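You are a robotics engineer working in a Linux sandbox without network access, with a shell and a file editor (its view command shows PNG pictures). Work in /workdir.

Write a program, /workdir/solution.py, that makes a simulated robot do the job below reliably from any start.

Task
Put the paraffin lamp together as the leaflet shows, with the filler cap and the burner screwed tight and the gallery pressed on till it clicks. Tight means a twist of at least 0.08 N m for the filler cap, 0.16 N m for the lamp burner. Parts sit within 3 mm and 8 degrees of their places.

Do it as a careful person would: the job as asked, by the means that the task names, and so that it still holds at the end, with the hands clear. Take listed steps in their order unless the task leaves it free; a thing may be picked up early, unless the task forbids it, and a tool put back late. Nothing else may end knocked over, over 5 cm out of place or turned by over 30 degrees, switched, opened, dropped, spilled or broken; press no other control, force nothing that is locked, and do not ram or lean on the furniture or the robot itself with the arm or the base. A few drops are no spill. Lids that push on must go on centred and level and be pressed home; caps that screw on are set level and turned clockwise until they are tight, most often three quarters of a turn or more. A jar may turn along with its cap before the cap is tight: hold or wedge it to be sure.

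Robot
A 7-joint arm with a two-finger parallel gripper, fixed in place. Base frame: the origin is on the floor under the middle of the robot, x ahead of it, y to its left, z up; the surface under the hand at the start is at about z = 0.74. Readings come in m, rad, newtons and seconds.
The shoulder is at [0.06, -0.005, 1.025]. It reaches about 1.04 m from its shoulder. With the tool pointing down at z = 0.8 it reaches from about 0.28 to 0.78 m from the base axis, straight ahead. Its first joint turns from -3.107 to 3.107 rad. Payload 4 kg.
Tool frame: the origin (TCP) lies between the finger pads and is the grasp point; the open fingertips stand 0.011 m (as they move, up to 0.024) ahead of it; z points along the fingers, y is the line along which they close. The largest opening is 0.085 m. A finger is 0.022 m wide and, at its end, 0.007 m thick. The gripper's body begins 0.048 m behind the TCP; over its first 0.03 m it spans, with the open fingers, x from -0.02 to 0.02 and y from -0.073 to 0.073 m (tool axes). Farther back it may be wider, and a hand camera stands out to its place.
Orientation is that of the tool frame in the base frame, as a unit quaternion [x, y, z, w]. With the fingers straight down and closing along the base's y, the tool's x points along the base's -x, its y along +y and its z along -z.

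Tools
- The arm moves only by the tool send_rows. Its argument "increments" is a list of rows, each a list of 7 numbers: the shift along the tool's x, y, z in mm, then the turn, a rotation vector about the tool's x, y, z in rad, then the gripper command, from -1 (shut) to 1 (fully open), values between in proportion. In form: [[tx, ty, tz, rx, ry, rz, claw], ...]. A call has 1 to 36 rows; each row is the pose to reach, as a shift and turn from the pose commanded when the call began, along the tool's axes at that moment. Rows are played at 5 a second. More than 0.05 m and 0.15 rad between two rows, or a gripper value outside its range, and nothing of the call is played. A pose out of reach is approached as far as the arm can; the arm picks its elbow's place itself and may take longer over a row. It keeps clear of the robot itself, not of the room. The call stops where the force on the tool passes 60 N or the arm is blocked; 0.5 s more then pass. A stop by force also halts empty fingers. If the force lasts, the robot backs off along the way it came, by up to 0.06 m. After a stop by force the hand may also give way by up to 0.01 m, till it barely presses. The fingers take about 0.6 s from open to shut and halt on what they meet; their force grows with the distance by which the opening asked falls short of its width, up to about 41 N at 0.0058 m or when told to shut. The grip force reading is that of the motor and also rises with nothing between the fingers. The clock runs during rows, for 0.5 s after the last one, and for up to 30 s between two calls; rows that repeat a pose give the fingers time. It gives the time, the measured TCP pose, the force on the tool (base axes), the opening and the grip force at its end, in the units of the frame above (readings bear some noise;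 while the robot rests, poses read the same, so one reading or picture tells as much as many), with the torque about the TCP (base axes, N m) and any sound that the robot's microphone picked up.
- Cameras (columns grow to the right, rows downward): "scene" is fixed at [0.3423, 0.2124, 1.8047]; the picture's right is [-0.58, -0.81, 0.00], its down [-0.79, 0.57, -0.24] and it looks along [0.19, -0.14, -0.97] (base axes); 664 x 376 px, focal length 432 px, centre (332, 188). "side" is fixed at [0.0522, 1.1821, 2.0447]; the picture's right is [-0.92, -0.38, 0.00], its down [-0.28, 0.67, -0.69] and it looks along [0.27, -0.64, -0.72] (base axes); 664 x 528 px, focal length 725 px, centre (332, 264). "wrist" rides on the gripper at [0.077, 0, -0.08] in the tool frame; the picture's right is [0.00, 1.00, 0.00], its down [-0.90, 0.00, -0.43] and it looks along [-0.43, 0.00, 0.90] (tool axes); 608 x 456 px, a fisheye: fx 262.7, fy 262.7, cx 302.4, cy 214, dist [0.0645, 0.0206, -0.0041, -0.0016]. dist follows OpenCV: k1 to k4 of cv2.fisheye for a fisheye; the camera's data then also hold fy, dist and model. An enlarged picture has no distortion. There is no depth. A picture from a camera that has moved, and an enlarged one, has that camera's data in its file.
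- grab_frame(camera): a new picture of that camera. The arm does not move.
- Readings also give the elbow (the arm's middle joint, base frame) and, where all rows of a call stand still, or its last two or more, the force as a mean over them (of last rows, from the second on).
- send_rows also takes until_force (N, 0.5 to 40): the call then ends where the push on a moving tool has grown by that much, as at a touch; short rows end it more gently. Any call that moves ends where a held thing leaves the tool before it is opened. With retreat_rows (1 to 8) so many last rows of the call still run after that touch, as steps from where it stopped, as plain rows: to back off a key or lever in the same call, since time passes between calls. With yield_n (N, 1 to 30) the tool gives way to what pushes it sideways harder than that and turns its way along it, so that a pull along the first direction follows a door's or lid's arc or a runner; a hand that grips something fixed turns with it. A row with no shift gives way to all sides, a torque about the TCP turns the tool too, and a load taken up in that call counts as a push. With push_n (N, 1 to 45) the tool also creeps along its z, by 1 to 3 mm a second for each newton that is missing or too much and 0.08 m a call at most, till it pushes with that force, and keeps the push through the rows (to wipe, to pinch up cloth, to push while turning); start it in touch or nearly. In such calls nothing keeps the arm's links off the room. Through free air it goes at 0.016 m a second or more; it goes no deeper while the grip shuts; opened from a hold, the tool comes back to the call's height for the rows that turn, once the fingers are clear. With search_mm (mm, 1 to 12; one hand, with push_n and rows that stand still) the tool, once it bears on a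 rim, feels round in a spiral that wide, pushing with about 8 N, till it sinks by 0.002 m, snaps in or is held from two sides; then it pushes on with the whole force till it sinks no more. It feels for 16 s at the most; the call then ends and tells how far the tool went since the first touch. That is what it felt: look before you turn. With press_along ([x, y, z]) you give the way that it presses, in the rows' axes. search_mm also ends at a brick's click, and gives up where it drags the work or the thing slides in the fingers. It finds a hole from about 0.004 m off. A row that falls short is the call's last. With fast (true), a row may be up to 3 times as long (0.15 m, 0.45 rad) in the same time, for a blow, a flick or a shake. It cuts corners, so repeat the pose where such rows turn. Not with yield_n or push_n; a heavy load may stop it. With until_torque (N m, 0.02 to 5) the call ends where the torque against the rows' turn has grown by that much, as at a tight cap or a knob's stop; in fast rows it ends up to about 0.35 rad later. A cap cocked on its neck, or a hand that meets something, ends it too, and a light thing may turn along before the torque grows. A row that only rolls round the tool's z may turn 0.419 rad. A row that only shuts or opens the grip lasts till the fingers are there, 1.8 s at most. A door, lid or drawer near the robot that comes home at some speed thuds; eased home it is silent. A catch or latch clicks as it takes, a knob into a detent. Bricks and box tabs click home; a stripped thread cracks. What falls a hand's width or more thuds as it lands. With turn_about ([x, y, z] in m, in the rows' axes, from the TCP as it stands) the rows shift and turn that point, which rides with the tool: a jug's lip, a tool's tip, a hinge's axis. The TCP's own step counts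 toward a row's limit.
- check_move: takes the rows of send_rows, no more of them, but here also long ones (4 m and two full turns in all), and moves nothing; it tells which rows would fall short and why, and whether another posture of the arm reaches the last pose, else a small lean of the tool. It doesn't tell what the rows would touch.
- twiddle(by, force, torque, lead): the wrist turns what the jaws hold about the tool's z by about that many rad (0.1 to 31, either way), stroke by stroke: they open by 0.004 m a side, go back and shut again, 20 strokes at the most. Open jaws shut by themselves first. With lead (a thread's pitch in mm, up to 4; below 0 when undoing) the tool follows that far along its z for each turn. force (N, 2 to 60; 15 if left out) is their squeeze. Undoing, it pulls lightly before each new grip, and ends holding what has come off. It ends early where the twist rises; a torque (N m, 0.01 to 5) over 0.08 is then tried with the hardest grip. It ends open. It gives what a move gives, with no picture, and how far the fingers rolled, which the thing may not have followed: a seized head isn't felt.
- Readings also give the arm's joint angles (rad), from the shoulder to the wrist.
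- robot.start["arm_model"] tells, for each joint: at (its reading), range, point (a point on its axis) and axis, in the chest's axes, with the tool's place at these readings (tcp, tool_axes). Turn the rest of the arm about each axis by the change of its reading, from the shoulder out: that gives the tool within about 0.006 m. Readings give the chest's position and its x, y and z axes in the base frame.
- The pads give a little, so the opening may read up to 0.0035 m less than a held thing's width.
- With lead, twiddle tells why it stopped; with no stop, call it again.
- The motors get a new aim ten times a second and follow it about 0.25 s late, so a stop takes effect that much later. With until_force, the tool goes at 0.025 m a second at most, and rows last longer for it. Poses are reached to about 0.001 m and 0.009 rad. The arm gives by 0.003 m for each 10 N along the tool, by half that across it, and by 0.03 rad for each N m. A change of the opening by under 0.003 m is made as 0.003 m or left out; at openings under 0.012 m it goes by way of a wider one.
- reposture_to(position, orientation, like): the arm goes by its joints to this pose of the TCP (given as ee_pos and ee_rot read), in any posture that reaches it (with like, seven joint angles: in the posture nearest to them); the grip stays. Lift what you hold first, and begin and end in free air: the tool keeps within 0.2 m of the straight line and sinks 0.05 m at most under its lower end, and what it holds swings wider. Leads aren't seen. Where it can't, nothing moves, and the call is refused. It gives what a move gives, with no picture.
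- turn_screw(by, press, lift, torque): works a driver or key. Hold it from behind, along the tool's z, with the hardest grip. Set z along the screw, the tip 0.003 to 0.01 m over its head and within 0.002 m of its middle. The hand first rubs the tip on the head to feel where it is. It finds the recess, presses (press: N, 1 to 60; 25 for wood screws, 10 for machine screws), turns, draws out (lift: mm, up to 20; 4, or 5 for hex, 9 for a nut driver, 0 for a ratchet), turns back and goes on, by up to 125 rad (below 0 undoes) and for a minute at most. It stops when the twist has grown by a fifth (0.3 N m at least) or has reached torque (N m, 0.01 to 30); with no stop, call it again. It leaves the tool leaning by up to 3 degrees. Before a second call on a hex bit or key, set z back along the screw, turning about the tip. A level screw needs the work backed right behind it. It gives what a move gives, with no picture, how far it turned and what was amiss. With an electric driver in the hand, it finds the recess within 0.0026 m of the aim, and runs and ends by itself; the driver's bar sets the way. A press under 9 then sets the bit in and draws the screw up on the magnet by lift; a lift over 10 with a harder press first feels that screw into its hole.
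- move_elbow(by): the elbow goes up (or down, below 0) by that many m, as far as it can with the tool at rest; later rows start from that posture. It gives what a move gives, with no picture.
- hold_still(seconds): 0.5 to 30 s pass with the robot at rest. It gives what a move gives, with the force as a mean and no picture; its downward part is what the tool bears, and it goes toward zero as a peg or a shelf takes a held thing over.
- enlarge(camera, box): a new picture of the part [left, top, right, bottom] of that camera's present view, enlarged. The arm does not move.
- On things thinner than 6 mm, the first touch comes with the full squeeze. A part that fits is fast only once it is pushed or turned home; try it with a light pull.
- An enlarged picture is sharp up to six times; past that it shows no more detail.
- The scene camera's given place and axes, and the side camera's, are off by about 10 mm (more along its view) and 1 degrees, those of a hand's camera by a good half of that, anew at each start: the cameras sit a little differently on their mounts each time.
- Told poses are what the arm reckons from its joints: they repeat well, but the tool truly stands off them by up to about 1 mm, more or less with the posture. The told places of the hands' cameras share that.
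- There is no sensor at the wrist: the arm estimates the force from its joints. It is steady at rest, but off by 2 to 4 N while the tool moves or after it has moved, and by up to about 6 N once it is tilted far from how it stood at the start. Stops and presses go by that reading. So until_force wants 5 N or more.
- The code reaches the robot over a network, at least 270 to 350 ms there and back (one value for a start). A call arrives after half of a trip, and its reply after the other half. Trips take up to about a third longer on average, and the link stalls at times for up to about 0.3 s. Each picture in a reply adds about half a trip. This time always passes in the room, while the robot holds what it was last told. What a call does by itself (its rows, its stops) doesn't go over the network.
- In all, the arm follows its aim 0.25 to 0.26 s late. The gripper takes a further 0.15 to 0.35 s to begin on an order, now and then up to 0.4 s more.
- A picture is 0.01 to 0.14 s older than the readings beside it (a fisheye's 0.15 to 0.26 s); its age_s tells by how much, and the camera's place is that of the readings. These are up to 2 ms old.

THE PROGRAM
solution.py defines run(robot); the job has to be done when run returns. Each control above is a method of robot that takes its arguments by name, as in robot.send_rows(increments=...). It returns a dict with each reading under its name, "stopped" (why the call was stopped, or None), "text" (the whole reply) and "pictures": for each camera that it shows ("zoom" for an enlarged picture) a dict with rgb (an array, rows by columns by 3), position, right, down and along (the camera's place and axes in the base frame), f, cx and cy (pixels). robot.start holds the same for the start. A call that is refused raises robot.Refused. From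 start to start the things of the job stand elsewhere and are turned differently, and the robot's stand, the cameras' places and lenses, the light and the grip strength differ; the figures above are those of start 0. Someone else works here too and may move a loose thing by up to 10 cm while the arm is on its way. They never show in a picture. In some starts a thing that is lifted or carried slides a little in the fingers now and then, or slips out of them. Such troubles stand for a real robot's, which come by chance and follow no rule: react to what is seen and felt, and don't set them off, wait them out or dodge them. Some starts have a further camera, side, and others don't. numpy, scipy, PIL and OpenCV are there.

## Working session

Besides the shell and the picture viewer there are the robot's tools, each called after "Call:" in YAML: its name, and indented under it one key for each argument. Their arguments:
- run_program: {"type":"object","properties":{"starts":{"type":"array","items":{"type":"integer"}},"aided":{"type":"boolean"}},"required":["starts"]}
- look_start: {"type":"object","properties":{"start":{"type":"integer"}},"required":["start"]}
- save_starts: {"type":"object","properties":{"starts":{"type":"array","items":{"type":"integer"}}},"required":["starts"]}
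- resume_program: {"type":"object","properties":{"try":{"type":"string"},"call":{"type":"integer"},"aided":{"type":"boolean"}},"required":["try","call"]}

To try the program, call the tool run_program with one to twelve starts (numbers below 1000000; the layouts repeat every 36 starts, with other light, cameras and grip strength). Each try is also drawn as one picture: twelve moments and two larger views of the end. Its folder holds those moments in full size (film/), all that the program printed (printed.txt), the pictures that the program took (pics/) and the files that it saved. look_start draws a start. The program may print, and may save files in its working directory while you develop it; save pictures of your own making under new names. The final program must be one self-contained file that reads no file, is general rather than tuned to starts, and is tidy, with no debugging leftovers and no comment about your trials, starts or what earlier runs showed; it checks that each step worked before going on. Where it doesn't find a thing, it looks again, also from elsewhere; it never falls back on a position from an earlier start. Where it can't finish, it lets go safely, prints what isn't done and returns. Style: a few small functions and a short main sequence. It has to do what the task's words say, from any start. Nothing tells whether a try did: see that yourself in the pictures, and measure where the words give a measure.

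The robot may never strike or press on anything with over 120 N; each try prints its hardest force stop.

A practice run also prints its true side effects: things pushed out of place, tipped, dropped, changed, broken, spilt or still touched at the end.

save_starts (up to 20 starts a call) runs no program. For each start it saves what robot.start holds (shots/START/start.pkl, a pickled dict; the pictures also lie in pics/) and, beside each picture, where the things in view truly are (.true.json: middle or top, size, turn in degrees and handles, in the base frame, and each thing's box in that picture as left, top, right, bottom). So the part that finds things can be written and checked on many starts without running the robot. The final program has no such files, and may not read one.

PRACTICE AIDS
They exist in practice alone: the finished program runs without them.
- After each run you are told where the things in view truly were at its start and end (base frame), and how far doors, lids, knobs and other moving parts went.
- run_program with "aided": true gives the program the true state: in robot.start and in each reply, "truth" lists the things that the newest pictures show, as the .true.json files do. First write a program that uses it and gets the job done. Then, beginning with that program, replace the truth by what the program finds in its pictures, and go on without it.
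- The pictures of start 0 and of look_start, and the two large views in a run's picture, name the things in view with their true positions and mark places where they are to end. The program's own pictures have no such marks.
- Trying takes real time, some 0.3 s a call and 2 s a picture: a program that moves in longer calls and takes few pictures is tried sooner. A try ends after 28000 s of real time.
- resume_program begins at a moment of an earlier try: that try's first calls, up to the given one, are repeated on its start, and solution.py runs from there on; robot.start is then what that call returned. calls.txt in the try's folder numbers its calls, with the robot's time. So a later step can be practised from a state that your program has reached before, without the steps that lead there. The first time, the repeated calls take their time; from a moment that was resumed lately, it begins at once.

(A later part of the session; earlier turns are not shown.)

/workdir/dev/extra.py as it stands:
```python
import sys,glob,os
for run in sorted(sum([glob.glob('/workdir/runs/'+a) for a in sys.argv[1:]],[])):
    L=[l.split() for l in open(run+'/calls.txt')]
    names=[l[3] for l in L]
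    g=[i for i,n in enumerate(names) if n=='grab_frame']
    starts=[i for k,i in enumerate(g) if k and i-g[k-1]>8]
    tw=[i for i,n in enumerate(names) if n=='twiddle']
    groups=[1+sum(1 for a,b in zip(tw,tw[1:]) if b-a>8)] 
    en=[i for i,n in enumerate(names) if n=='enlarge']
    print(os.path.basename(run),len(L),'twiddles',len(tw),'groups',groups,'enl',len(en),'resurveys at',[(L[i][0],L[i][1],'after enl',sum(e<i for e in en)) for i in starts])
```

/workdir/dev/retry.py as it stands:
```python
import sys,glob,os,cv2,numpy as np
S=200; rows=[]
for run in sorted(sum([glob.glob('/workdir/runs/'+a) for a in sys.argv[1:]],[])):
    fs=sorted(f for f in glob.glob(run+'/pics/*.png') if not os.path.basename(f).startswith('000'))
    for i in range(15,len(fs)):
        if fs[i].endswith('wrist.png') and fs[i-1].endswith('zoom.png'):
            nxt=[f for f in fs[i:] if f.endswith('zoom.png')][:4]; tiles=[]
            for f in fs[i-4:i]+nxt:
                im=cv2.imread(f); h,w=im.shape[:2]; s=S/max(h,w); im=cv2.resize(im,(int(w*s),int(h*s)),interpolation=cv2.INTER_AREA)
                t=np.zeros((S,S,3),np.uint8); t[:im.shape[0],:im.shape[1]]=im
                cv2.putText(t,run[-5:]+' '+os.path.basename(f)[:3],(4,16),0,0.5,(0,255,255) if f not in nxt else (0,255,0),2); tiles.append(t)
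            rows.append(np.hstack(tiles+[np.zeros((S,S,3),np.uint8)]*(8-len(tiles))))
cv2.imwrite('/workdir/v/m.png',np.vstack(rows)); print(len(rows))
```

Call:
run_program:
  starts: [60024,60025,60026,60027,60028,60029,60030,60031,60032,60033,60034,60035]

```text
start 60024: the program ran to its end; ended at 996 s after 477 calls; force stops 0; side effects: none; picture: runs/069_start60024/film.png
truly, at the start (base frame, m): green lamp fount middle [0.69, -0.04, 0.804], turned 90.0 degrees; wick sleeve middle [0.73, -0.23, 0.771], turned 90.0 degrees; flame spreader middle [0.65, -0.225, 0.765], turned 90.0 degrees; shade ring middle [0.7, 0.142, 0.749], turned 84.0 degrees; glass chimney middle [0.758, 0.368, 0.805], turned -155.0 degrees; white lamp shade middle [0.595, 0.248, 0.787], turned 84.0 degrees; smoke cap middle [0.57, -0.23, 0.759], turned 90.0 degrees; filler cap middle [0.758, -0.437, 0.747], turned -90.0 degrees; lamp burner middle [0.65, -0.346, 0.769], turned 90.0 degrees; chimney gallery middle [0.57, -0.345, 0.754], turned 180.0 degrees; lamp leaflet middle [0.394, -0.043, 0.873], turned 91.0 degrees; red lamp tray middle [0.647, 0.196, 0.745], turned 84.0 degrees
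truly, at the end (base frame, m): green lamp fount middle [0.689, -0.039, 0.804], turned 86.0 degrees; wick sleeve middle [0.689, -0.039, 0.843], turned 107.0 degrees; flame spreader middle [0.689, -0.039, 0.869], turned 107.0 degrees; shade ring middle [0.69, -0.039, 0.85], turned 57.0 degrees; glass chimney middle [0.689, -0.039, 0.927], turned 174.0 degrees; white lamp shade middle [0.69, -0.04, 0.891], turned 55.0 degrees; smoke cap middle [0.688, -0.039, 0.998], turned 111.0 degrees; filler cap middle [0.725, -0.007, 0.824], turned -28.0 degrees; lamp burner middle [0.687, -0.034, 0.842], turned -64.0 degrees; chimney gallery middle [0.689, -0.039, 0.867], turned -150.0 degrees; lamp leaflet middle [0.394, -0.043, 0.873], turned 91.0 degrees; red lamp tray middle [0.647, 0.196, 0.745], turned 84.0 degrees; blue lamp tray middle [0.65, -0.285, 0.752], turned 90.0 degrees
truly, parts that move: barrel pump handle turns from 0 (shut) to 40 (open) degrees: -0 at the start, -0 to -0 on the way, -0 at the end
The lamp is assembled.

start 60025: the program ran to its end; ended at 877 s after 410 calls; force stops 0; side effects: none; picture: runs/069_start60025/film.png
truly, at the start (base frame, m): green lamp fount middle [0.68, -0.057, 0.804], turned -112.0 degrees; wick sleeve middle [0.57, 0.13, 0.771], turned -90.0 degrees; flame spreader middle [0.65, 0.125, 0.765], turned -90.0 degrees; shade ring middle [0.585, -0.25, 0.749], turned -88.0 degrees; glass chimney middle [0.502, -0.465, 0.805], turned -153.0 degrees; white lamp shade middle [0.704, -0.34, 0.787], turned -88.0 degrees; smoke cap middle [0.73, 0.13, 0.759], turned -90.0 degrees; filler cap middle [0.449, 0.323, 0.747], turned 166.0 degrees; lamp burner middle [0.65, 0.245, 0.769], turned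 -90.0 degrees; chimney gallery middle [0.73, 0.245, 0.754], turned 0.0 degrees
truly, at the end (base frame, m): green lamp fount middle [0.68, -0.057, 0.804], turned -114.0 degrees; wick sleeve middle [0.68, -0.057, 0.843], turned -117.0 degrees; flame spreader middle [0.68, -0.057, 0.869], turned -107.0 degrees; shade ring middle [0.681, -0.056, 0.85], turned -65.0 degrees; glass chimney middle [0.68, -0.056, 0.927], turned -111.0 degrees; white lamp shade middle [0.681, -0.058, 0.891], turned -65.0 degrees; smoke cap middle [0.68, -0.057, 0.998], turned -106.0 degrees; filler cap middle [0.635, -0.075, 0.824], turned 117.0 degrees; lamp burner middle [0.678, -0.062, 0.842], turned 62.0 degrees; chimney gallery middle [0.68, -0.057, 0.867], turned -25.0 degrees; blue lamp tray middle [0.65, 0.185, 0.752], turned -90.0 degrees; lamp leaflet middle [0.919, 0.042, 0.873], turned -92.0 degrees; red lamp tray middle [0.644, -0.296, 0.745], turned -88.0 degrees
The lamp is assembled.

start 60026: the program ran to its end; ended at 888 s after 410 calls; force stops 0; side effects: none; picture: runs/069_start60026/film.png
truly, at the start (base frame, m): green lamp fount middle [0.605, 0.107, 0.804], turned -155.0 degrees; wick sleeve middle [0.73, -0.08, 0.771], turned 90.0 degrees; flame spreader middle [0.65, -0.075, 0.765], turned 90.0 degrees; shade ring middle [0.715, 0.331, 0.749], turned 88.0 degrees; glass chimney middle [0.743, 0.514, 0.805], turned -141.0 degrees; white lamp shade middle [0.602, 0.428, 0.787], turned 88.0 degrees; smoke cap middle [0.57, -0.08, 0.759], turned 90.0 degrees; filler cap middle [0.749, -0.174, 0.751], turned 175.0 degrees; lamp burner middle [0.65, -0.196, 0.769], turned 90.0 degrees; chimney gallery middle [0.57, -0.195,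 0.754], turned 180.0 degrees; lamp leaflet middle [0.373, 0.113, 0.873], turned 92.0 degrees; blue lamp tray middle [0.65, -0.135, 0.752], turned 90.0 degrees
truly, at the end (base frame, m): green lamp fount middle [0.603, 0.104, 0.804], turned -161.0 degrees; wick sleeve middle [0.604, 0.104, 0.843], turned 107.0 degrees; flame spreader middle [0.604, 0.104, 0.869], turned 108.0 degrees; shade ring middle [0.603, 0.104, 0.85], turned 70.0 degrees; glass chimney middle [0.603, 0.103, 0.927], turned -168.0 degrees; white lamp shade middle [0.604, 0.104, 0.891], turned 61.0 degrees; smoke cap middle [0.603, 0.104, 0.998], turned 110.0 degrees; filler cap middle [0.56, 0.125, 0.824], turned -162.0 degrees; lamp burner middle [0.601, 0.108, 0.842], turned -63.0 degrees; chimney gallery middle [0.603, 0.104, 0.867], turned -148.0 degrees; lamp leaflet middle [0.373, 0.113, 0.873], turned 92.0 degrees; blue lamp tray middle [0.65, -0.135, 0.752], turned 90.0 degrees
The lamp is assembled.

start 60027: the program ran to its end; ended at 962 s after 463 calls; force stops 0; side effects: none; picture: runs/069_start60027/film.png
truly, at the start (base frame, m): green lamp fount middle [0.616, -0.037, 0.804], turned -44.0 degrees; wick sleeve middle [0.73, -0.23, 0.771], turned 90.0 degrees; flame spreader middle [0.65, -0.225, 0.765], turned 90.0 degrees; shade ring middle [0.708, 0.157, 0.749], turned 90.0 degrees; glass chimney middle [0.834, 0.351, 0.805], turned 50.0 degrees; white lamp shade middle [0.592, 0.251, 0.787], turned 90.0 degrees; smoke cap middle [0.57, -0.23, 0.759], turned 90.0 degrees; filler cap middle [0.854, -0.381, 0.747], turned -72.0 degrees; lamp burner middle [0.65, -0.346, 0.769], turned 90.0 degrees; chimney gallery middle [0.57, -0.345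, 0.754], turned 180.0 degrees; red lamp tray middle [0.65, 0.205, 0.745], turned 90.0 degrees; lamp leaflet middle [0.383, -0.041, 0.873], turned 91.0 degrees
truly, at the end (base frame, m): green lamp fount middle [0.62, -0.037, 0.804], turned -51.0 degrees; wick sleeve middle [0.62, -0.037, 0.843], turned 106.0 degrees; flame spreader middle [0.621, -0.037, 0.869], turned 107.0 degrees; shade ring middle [0.621, -0.037, 0.85], turned 56.0 degrees; glass chimney middle [0.621, -0.038, 0.927], turned 22.0 degrees; white lamp shade middle [0.621, -0.038, 0.891], turned 61.0 degrees; smoke cap middle [0.621, -0.038, 0.998], turned 111.0 degrees; filler cap middle [0.615, -0.085, 0.824], turned -5.0 degrees; lamp burner middle [0.618, -0.032, 0.842], turned -66.0 degrees; chimney gallery middle [0.62, -0.037, 0.867], turned -123.0 degrees; lamp leaflet middle [0.383, -0.041, 0.873], turned 91.0 degrees; red lamp tray middle [0.65, 0.205, 0.745], turned 90.0 degrees
truly, parts that move: barrel pump handle turns from 0 (shut) to 40 (open) degrees: -0 at the start, -0 to -0 on the way, -0 at the end
The lamp is assembled.

start 60028: the program ran to its end; ended at 961 s after 463 calls; force stops 0; side effects: none; picture: runs/069_start60028/film.png
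truly, at the start (base frame, m): green lamp fount middle [0.697, -0.064, 0.804], turned 154.0 degrees; wick sleeve middle [0.57, 0.13, 0.771], turned -90.0 degrees; flame spreader middle [0.65, 0.125, 0.765], turned -90.0 degrees; shade ring middle [0.592, -0.259, 0.749], turned -90.0 degrees; glass chimney middle [0.462, -0.44, 0.805], turned 143.0 degrees; white lamp shade middle [0.708, -0.354, 0.787], turned -90.0 degrees; smoke cap middle [0.73, 0.13, 0.759], turned -90.0 degrees; filler cap middle [0.458, 0.316, 0.747], turned -140.0 degrees; lamp burner middle [0.65, 0.245, 0.769], turned -90.0 degrees; chimney gallery middle [0.73, 0.245, 0.754], turned 0.0 degrees
truly, at the end (base frame, m): green lamp fount middle [0.696, -0.065, 0.804], turned 146.0 degrees; wick sleeve middle [0.696, -0.065, 0.843], turned -116.0 degrees; flame spreader middle [0.696, -0.064, 0.869], turned -107.0 degrees; shade ring middle [0.697, -0.065, 0.85], turned -60.0 degrees; glass chimney middle [0.697, -0.065, 0.927], turned -175.0 degrees; white lamp shade middle [0.697, -0.065, 0.891], turned -68.0 degrees; smoke cap middle [0.698, -0.065, 0.998], turned -107.0 degrees; filler cap middle [0.687, -0.017, 0.824], turned 139.0 degrees; lamp burner middle [0.694, -0.069, 0.842], turned 66.0 degrees; chimney gallery middle [0.696, -0.065, 0.867], turned -26.0 degrees; lamp leaflet middle [0.919, -0.049, 0.873], turned -90.0 degrees; blue lamp tray middle [0.65, 0.185, 0.752], turned -90.0 degrees; red lamp tray middle [0.65, -0.307, 0.745], turned -90.0 degrees
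The lamp is assembled.

start 60029: the program ran to its end; ended at 904 s after 412 calls; force stops 0; side effects: none; picture: runs/069_start60029/film.png
truly, at the start (base frame, m): green lamp fount middle [0.61, -0.16, 0.804], turned -90.0 degrees; wick sleeve middle [0.57, 0.03, 0.771], turned -90.0 degrees; flame spreader middle [0.65, 0.025, 0.765], turned -90.0 degrees; shade ring middle [0.592, -0.357, 0.749], turned -90.0 degrees; glass chimney middle [0.457, -0.537, 0.805], turned 94.0 degrees; white lamp shade middle [0.708, -0.451, 0.787], turned -90.0 degrees; smoke cap middle [0.73, 0.03, 0.759], turned -90.0 degrees; filler cap middle [0.534, 0.24, 0.747], turned 49.0 degrees; lamp burner middle [0.65, 0.145, 0.769], turned -90.0 degrees; chimney gallery middle [0.73, 0.145, 0.754], turned 0.0 degrees; red lamp tray middle [0.65, -0.405, 0.745], turned -90.0 degrees
truly, at the end (base frame, m): green lamp fount middle [0.611, -0.161, 0.804], turned -93.0 degrees; wick sleeve middle [0.611, -0.161, 0.843], turned -110.0 degrees; flame spreader middle [0.612, -0.162, 0.869], turned -109.0 degrees; shade ring middle [0.61, -0.161, 0.85], turned -77.0 degrees; glass chimney middle [0.61, -0.161, 0.927], turned 131.0 degrees; white lamp shade middle [0.611, -0.161, 0.891], turned -71.0 degrees; smoke cap middle [0.61, -0.16, 0.998], turned -109.0 degrees; filler cap middle [0.575, -0.193, 0.824], turned 21.0 degrees; lamp burner middle [0.608, -0.166, 0.842], turned 60.0 degrees; chimney gallery middle [0.611, -0.161, 0.867], turned -29.0 degrees; blue lamp tray middle [0.65, 0.085, 0.752], turned -90.0 degrees
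The lamp is assembled.

start 60030: the program ran to its end; ended at 866 s after 412 calls; force stops 0; side effects: none; picture: runs/069_start60030/film.png
truly, at the start (base frame, m): green lamp fount middle [0.668, -0.071, 0.804], turned -165.0 degrees; wick sleeve middle [0.57, 0.13, 0.771], turned -90.0 degrees; flame spreader middle [0.65, 0.125, 0.765], turned -90.0 degrees; shade ring middle [0.592, -0.257, 0.749], turned -90.0 degrees; glass chimney middle [0.542, -0.465, 0.805], turned -59.0 degrees; white lamp shade middle [0.708, -0.351, 0.787], turned -90.0 degrees; smoke cap middle [0.73, 0.13, 0.759], turned -90.0 degrees; filler cap middle [0.593, 0.201, 0.751], turned -68.0 degrees; lamp burner middle [0.65, 0.245, 0.769], turned -90.0 degrees; chimney gallery middle [0.73, 0.245, 0.754], turned 0.0 degrees; blue lamp tray middle [0.65, 0.185, 0.752], turned -90.0 degrees
truly, at the end (base frame, m): green lamp fount middle [0.668, -0.073, 0.804], turned -168.0 degrees; wick sleeve middle [0.668, -0.073, 0.843], turned -112.0 degrees; flame spreader middle [0.668, -0.072, 0.869], turned -109.0 degrees; shade ring middle [0.667, -0.072, 0.85], turned -67.0 degrees; glass chimney middle [0.668, -0.072, 0.927], turned -22.0 degrees; white lamp shade middle [0.668, -0.073, 0.891], turned -68.0 degrees; smoke cap middle [0.668, -0.073, 0.998], turned -108.0 degrees; filler cap middle [0.628, -0.046, 0.824], turned -96.0 degrees; lamp burner middle [0.665, -0.077, 0.842], turned 61.0 degrees; chimney gallery middle [0.668, -0.073, 0.867], turned -27.0 degrees; lamp leaflet middle [0.915, -0.027, 0.873], turned -88.0 degrees; red lamp tray middle [0.65, -0.305, 0.745], turned -90.0 degrees; blue lamp tray middle [0.65, 0.185, 0.752],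 turned -90.0 degrees
The lamp is assembled.

start 60031: the program ran to its end; ended at 963 s after 463 calls; force stops 0; side effects: none; picture: runs/069_start60031/film.png
truly, at the start (base frame, m): green lamp fount middle [0.63, -0.119, 0.804], turned 164.0 degrees; wick sleeve middle [0.524, 0.088, 0.771], turned -90.0 degrees; flame spreader middle [0.604, 0.082, 0.765], turned -90.0 degrees; shade ring middle [0.555, -0.325, 0.749], turned -86.0 degrees; glass chimney middle [0.425, -0.499, 0.805], turned -142.0 degrees; white lamp shade middle [0.677, -0.411, 0.787], turned -86.0 degrees; smoke cap middle [0.684, 0.087, 0.759], turned -90.0 degrees; filler cap middle [0.529, 0.157, 0.751], turned 94.0 degrees; lamp burner middle [0.605, 0.202, 0.769], turned -90.0 degrees; chimney gallery middle [0.685, 0.201, 0.754], turned 0.0 degrees; blue lamp tray middle [0.605, 0.142, 0.752], turned -90.0 degrees
truly, at the end (base frame, m): green lamp fount middle [0.631, -0.119, 0.804], turned 163.0 degrees; wick sleeve middle [0.631, -0.119, 0.843], turned -115.0 degrees; flame spreader middle [0.631, -0.119, 0.869], turned -111.0 degrees; shade ring middle [0.631, -0.119, 0.85], turned -72.0 degrees; glass chimney middle [0.631, -0.119, 0.927], turned -100.0 degrees; white lamp shade middle [0.631, -0.119, 0.891], turned -64.0 degrees; smoke cap middle [0.63, -0.118, 0.998], turned -115.0 degrees; filler cap middle [0.608, -0.076, 0.824], turned 32.0 degrees; lamp burner middle [0.628, -0.123, 0.842], turned 57.0 degrees; chimney gallery middle [0.631, -0.119, 0.867], turned -30.0 degrees; lamp leaflet middle [0.878, -0.05, 0.873], turned -89.0 degrees; blue lamp tray middle [0.604, 0.142, 0.752], turned -90.0 degrees
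The lamp is assembled.

start 60032: the program ran to its end; ended at 875 s after 410 calls; force stops 0; side effects: none; picture: runs/069_start60032/film.png
truly, at the start (base frame, m): green lamp fount middle [0.61, -0.06, 0.804], turned -90.0 degrees; wick sleeve middle [0.58, 0.136, 0.771], turned -90.0 degrees; flame spreader middle [0.66, 0.131, 0.765], turned -90.0 degrees; shade ring middle [0.592, -0.257, 0.749], turned -90.0 degrees; glass chimney middle [0.472, -0.448, 0.805], turned 91.0 degrees; white lamp shade middle [0.708, -0.351, 0.787], turned -90.0 degrees; smoke cap middle [0.74, 0.135, 0.759], turned -90.0 degrees; filler cap middle [0.5, 0.259, 0.747], turned -161.0 degrees; lamp burner middle [0.661, 0.251, 0.769], turned -90.0 degrees; chimney gallery middle [0.741, 0.25, 0.754], turned 0.0 degrees; red lamp tray middle [0.65, -0.305, 0.745], turned -90.0 degrees
truly, at the end (base frame, m): green lamp fount middle [0.61, -0.06, 0.804], turned -91.0 degrees; wick sleeve middle [0.61, -0.06, 0.843], turned -118.0 degrees; flame spreader middle [0.61, -0.06, 0.869], turned -109.0 degrees; shade ring middle [0.61, -0.06, 0.85], turned -66.0 degrees; glass chimney middle [0.609, -0.06, 0.927], turned 133.0 degrees; white lamp shade middle [0.611, -0.06, 0.891], turned -68.0 degrees; smoke cap middle [0.609, -0.06, 0.998], turned -108.0 degrees; filler cap middle [0.576, -0.094, 0.824], turned 168.0 degrees; lamp burner middle [0.608, -0.065, 0.842], turned 61.0 degrees; chimney gallery middle [0.61, -0.06, 0.867], turned -27.0 degrees
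The lamp is assembled.

start 60033: the program ran to its end; ended at 857 s after 409 calls; force stops 0; side effects: none; picture: runs/069_start60033/film.png
truly, at the start (base frame, m): green lamp fount middle [0.61, -0.06, 0.804], turned -90.0 degrees; wick sleeve middle [0.57, 0.13, 0.771], turned -90.0 degrees; flame spreader middle [0.65, 0.125, 0.765], turned -90.0 degrees; shade ring middle [0.593, -0.29, 0.749], turned -94.0 degrees; glass chimney middle [0.564, -0.424, 0.809], turned -58.0 degrees; white lamp shade middle [0.701, -0.392, 0.787], turned -94.0 degrees; smoke cap middle [0.73, 0.13, 0.759], turned -90.0 degrees; filler cap middle [0.486, 0.313, 0.747], turned -104.0 degrees; lamp burner middle [0.65, 0.245, 0.769], turned -90.0 degrees; chimney gallery middle [0.73, 0.245, 0.754], turned 0.0 degrees
truly, at the end (base frame, m): green lamp fount middle [0.615, -0.062, 0.804], turned -107.0 degrees; wick sleeve middle [0.615, -0.062, 0.843], turned -123.0 degrees; flame spreader middle [0.615, -0.062, 0.869], turned -109.0 degrees; shade ring middle [0.615, -0.062, 0.85], turned -66.0 degrees; glass chimney middle [0.615, -0.063, 0.927], turned -24.0 degrees; white lamp shade middle [0.615, -0.063, 0.891], turned -69.0 degrees; smoke cap middle [0.614, -0.063, 0.998], turned -108.0 degrees; filler cap middle [0.573, -0.085, 0.825], turned -156.0 degrees; lamp burner middle [0.612, -0.067, 0.842], turned 51.0 degrees; chimney gallery middle [0.615, -0.062, 0.867], turned -26.0 degrees; blue lamp tray middle [0.65, 0.185, 0.752], turned -90.0 degrees
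The lamp is assembled.

start 60034: the program ran to its end; ended at 889 s after 413 calls; force stops 0; side effects: none; picture: runs/069_start60034/film.png
truly, at the start (base frame, m): green lamp fount middle [0.626, -0.002, 0.804], turned 109.0 degrees; wick sleeve middle [0.712, -0.197, 0.771], turned 92.0 degrees; flame spreader middle [0.632, -0.195, 0.765], turned 92.0 degrees; shade ring middle [0.702, 0.206, 0.749], turned 86.0 degrees; glass chimney middle [0.722, 0.321, 0.809], turned 86.0 degrees; white lamp shade middle [0.593, 0.308, 0.787], turned 86.0 degrees; smoke cap middle [0.552, -0.203, 0.759], turned 92.0 degrees; filler cap middle [0.858, -0.241, 0.747], turned 2.0 degrees; lamp burner middle [0.637, -0.315, 0.769], turned 92.0 degrees; chimney gallery middle [0.557, -0.318, 0.754], turned -178.0 degrees; lamp leaflet middle [0.384, -0.052, 0.873], turned 93.0 degrees
truly, at the end (base frame, m): green lamp fount middle [0.628, -0.001, 0.804], turned 106.0 degrees; wick sleeve middle [0.627, -0.001, 0.843], turned 110.0 degrees; flame spreader middle [0.628, -0.001, 0.869], turned 111.0 degrees; shade ring middle [0.628, -0.001, 0.85], turned 60.0 degrees; glass chimney middle [0.628, -0.002, 0.927], turned 60.0 degrees; white lamp shade middle [0.629, -0.002, 0.891], turned 56.0 degrees; smoke cap middle [0.628, -0.001, 0.998], turned 115.0 degrees; filler cap middle [0.651, 0.041, 0.824], turned 66.0 degrees; lamp burner middle [0.625, 0.003, 0.842], turned -61.0 degrees; chimney gallery middle [0.628, -0.001, 0.867], turned -145.0 degrees; lamp leaflet middle [0.384, -0.052, 0.873], turned 93.0 degrees; blue lamp tray middle [0.634, -0.255, 0.752], turned 92.0 degrees
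truly, parts that move: barrel pump handle turns from 0 (shut) to 40 (open) degrees: -0 at the start, -0 to -0 on the way, -0 at the end
The lamp is assembled.

start 60035: the program ran to its end; ended at 1107 s after 534 calls; force stops 0; side effects: none; picture: runs/069_start60035/film.png
truly, at the start (base frame, m): green lamp fount middle [0.61, -0.16, 0.804], turned -90.0 degrees; wick sleeve middle [0.57, 0.03, 0.771], turned -90.0 degrees; flame spreader middle [0.65, 0.025, 0.765], turned -90.0 degrees; shade ring middle [0.599, -0.392, 0.749], turned -86.0 degrees; glass chimney middle [0.49, -0.466, 0.805], turned -2.0 degrees; white lamp shade middle [0.72, -0.478, 0.787], turned -86.0 degrees; smoke cap middle [0.73, 0.03, 0.759], turned -90.0 degrees; filler cap middle [0.445, 0.1, 0.747], turned 150.0 degrees; lamp burner middle [0.65, 0.145, 0.769], turned -90.0 degrees; chimney gallery middle [0.73, 0.145, 0.754], turned 0.0 degrees; red lamp tray middle [0.66, -0.436, 0.745], turned -86.0 degrees
truly, at the end (base frame, m): green lamp fount middle [0.611, -0.16, 0.804], turned -95.0 degrees; wick sleeve middle [0.611, -0.16, 0.843], turned -114.0 degrees; flame spreader middle [0.611, -0.16, 0.869], turned -123.0 degrees; shade ring middle [0.611, -0.161, 0.85], turned -76.0 degrees; glass chimney middle [0.612, -0.161, 0.927], turned 29.0 degrees; white lamp shade middle [0.612, -0.161, 0.891], turned -67.0 degrees; smoke cap middle [0.611, -0.161, 0.998], turned -109.0 degrees; filler cap middle [0.574, -0.191, 0.824], turned 139.0 degrees; lamp burner middle [0.608, -0.165, 0.842], turned 58.0 degrees; chimney gallery middle [0.611, -0.16, 0.867], turned -31.0 degrees; blue lamp tray middle [0.65, 0.085, 0.752], turned -90.0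 degrees
The lamp is assembled.
```

```bash
cd /workdir && cmp solution.py dev/final12.py && grep -c DBG solution.py; wc -l solution.py; python3 dev/extra.py '069*'; python3 dev/retry.py '069*'
```

```text
0
774 solution.py
069_start60024 477 twiddles 18 groups [2] enl 79 resurveys at [('272', '642.5', 'after enl', 42)]
069_start60025 410 twiddles 17 groups [2] enl 74 resurveys at []
069_start60026 410 twiddles 17 groups [2] enl 74 resurveys at []
069_start60027 463 twiddles 17 groups [2] enl 76 resurveys at [('288', '657.9', 'after enl', 46)]
069_start60028 463 twiddles 17 groups [2] enl 76 resurveys at [('170', '393.2', 'after enl', 24)]
069_start60029 412 twiddles 18 groups [2] enl 74 resurveys at []
069_start60030 412 twiddles 18 groups [2] enl 74 resurveys at []
069_start60031 463 twiddles 17 groups [2] enl 76 resurveys at [('390', '846.9', 'after enl', 68)]
069_start60032 410 twiddles 17 groups [2] enl 74 resurveys at []
069_start60033 409 twiddles 17 groups [2] enl 74 resurveys at []
069_start60034 413 twiddles 18 groups [2] enl 74 resurveys at []
069_start60035 534 twiddles 18 groups [2] enl 81 resurveys at [('303', '709.5', 'after enl', 48), ('401', '873.9', 'after enl', 59)]
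6
```

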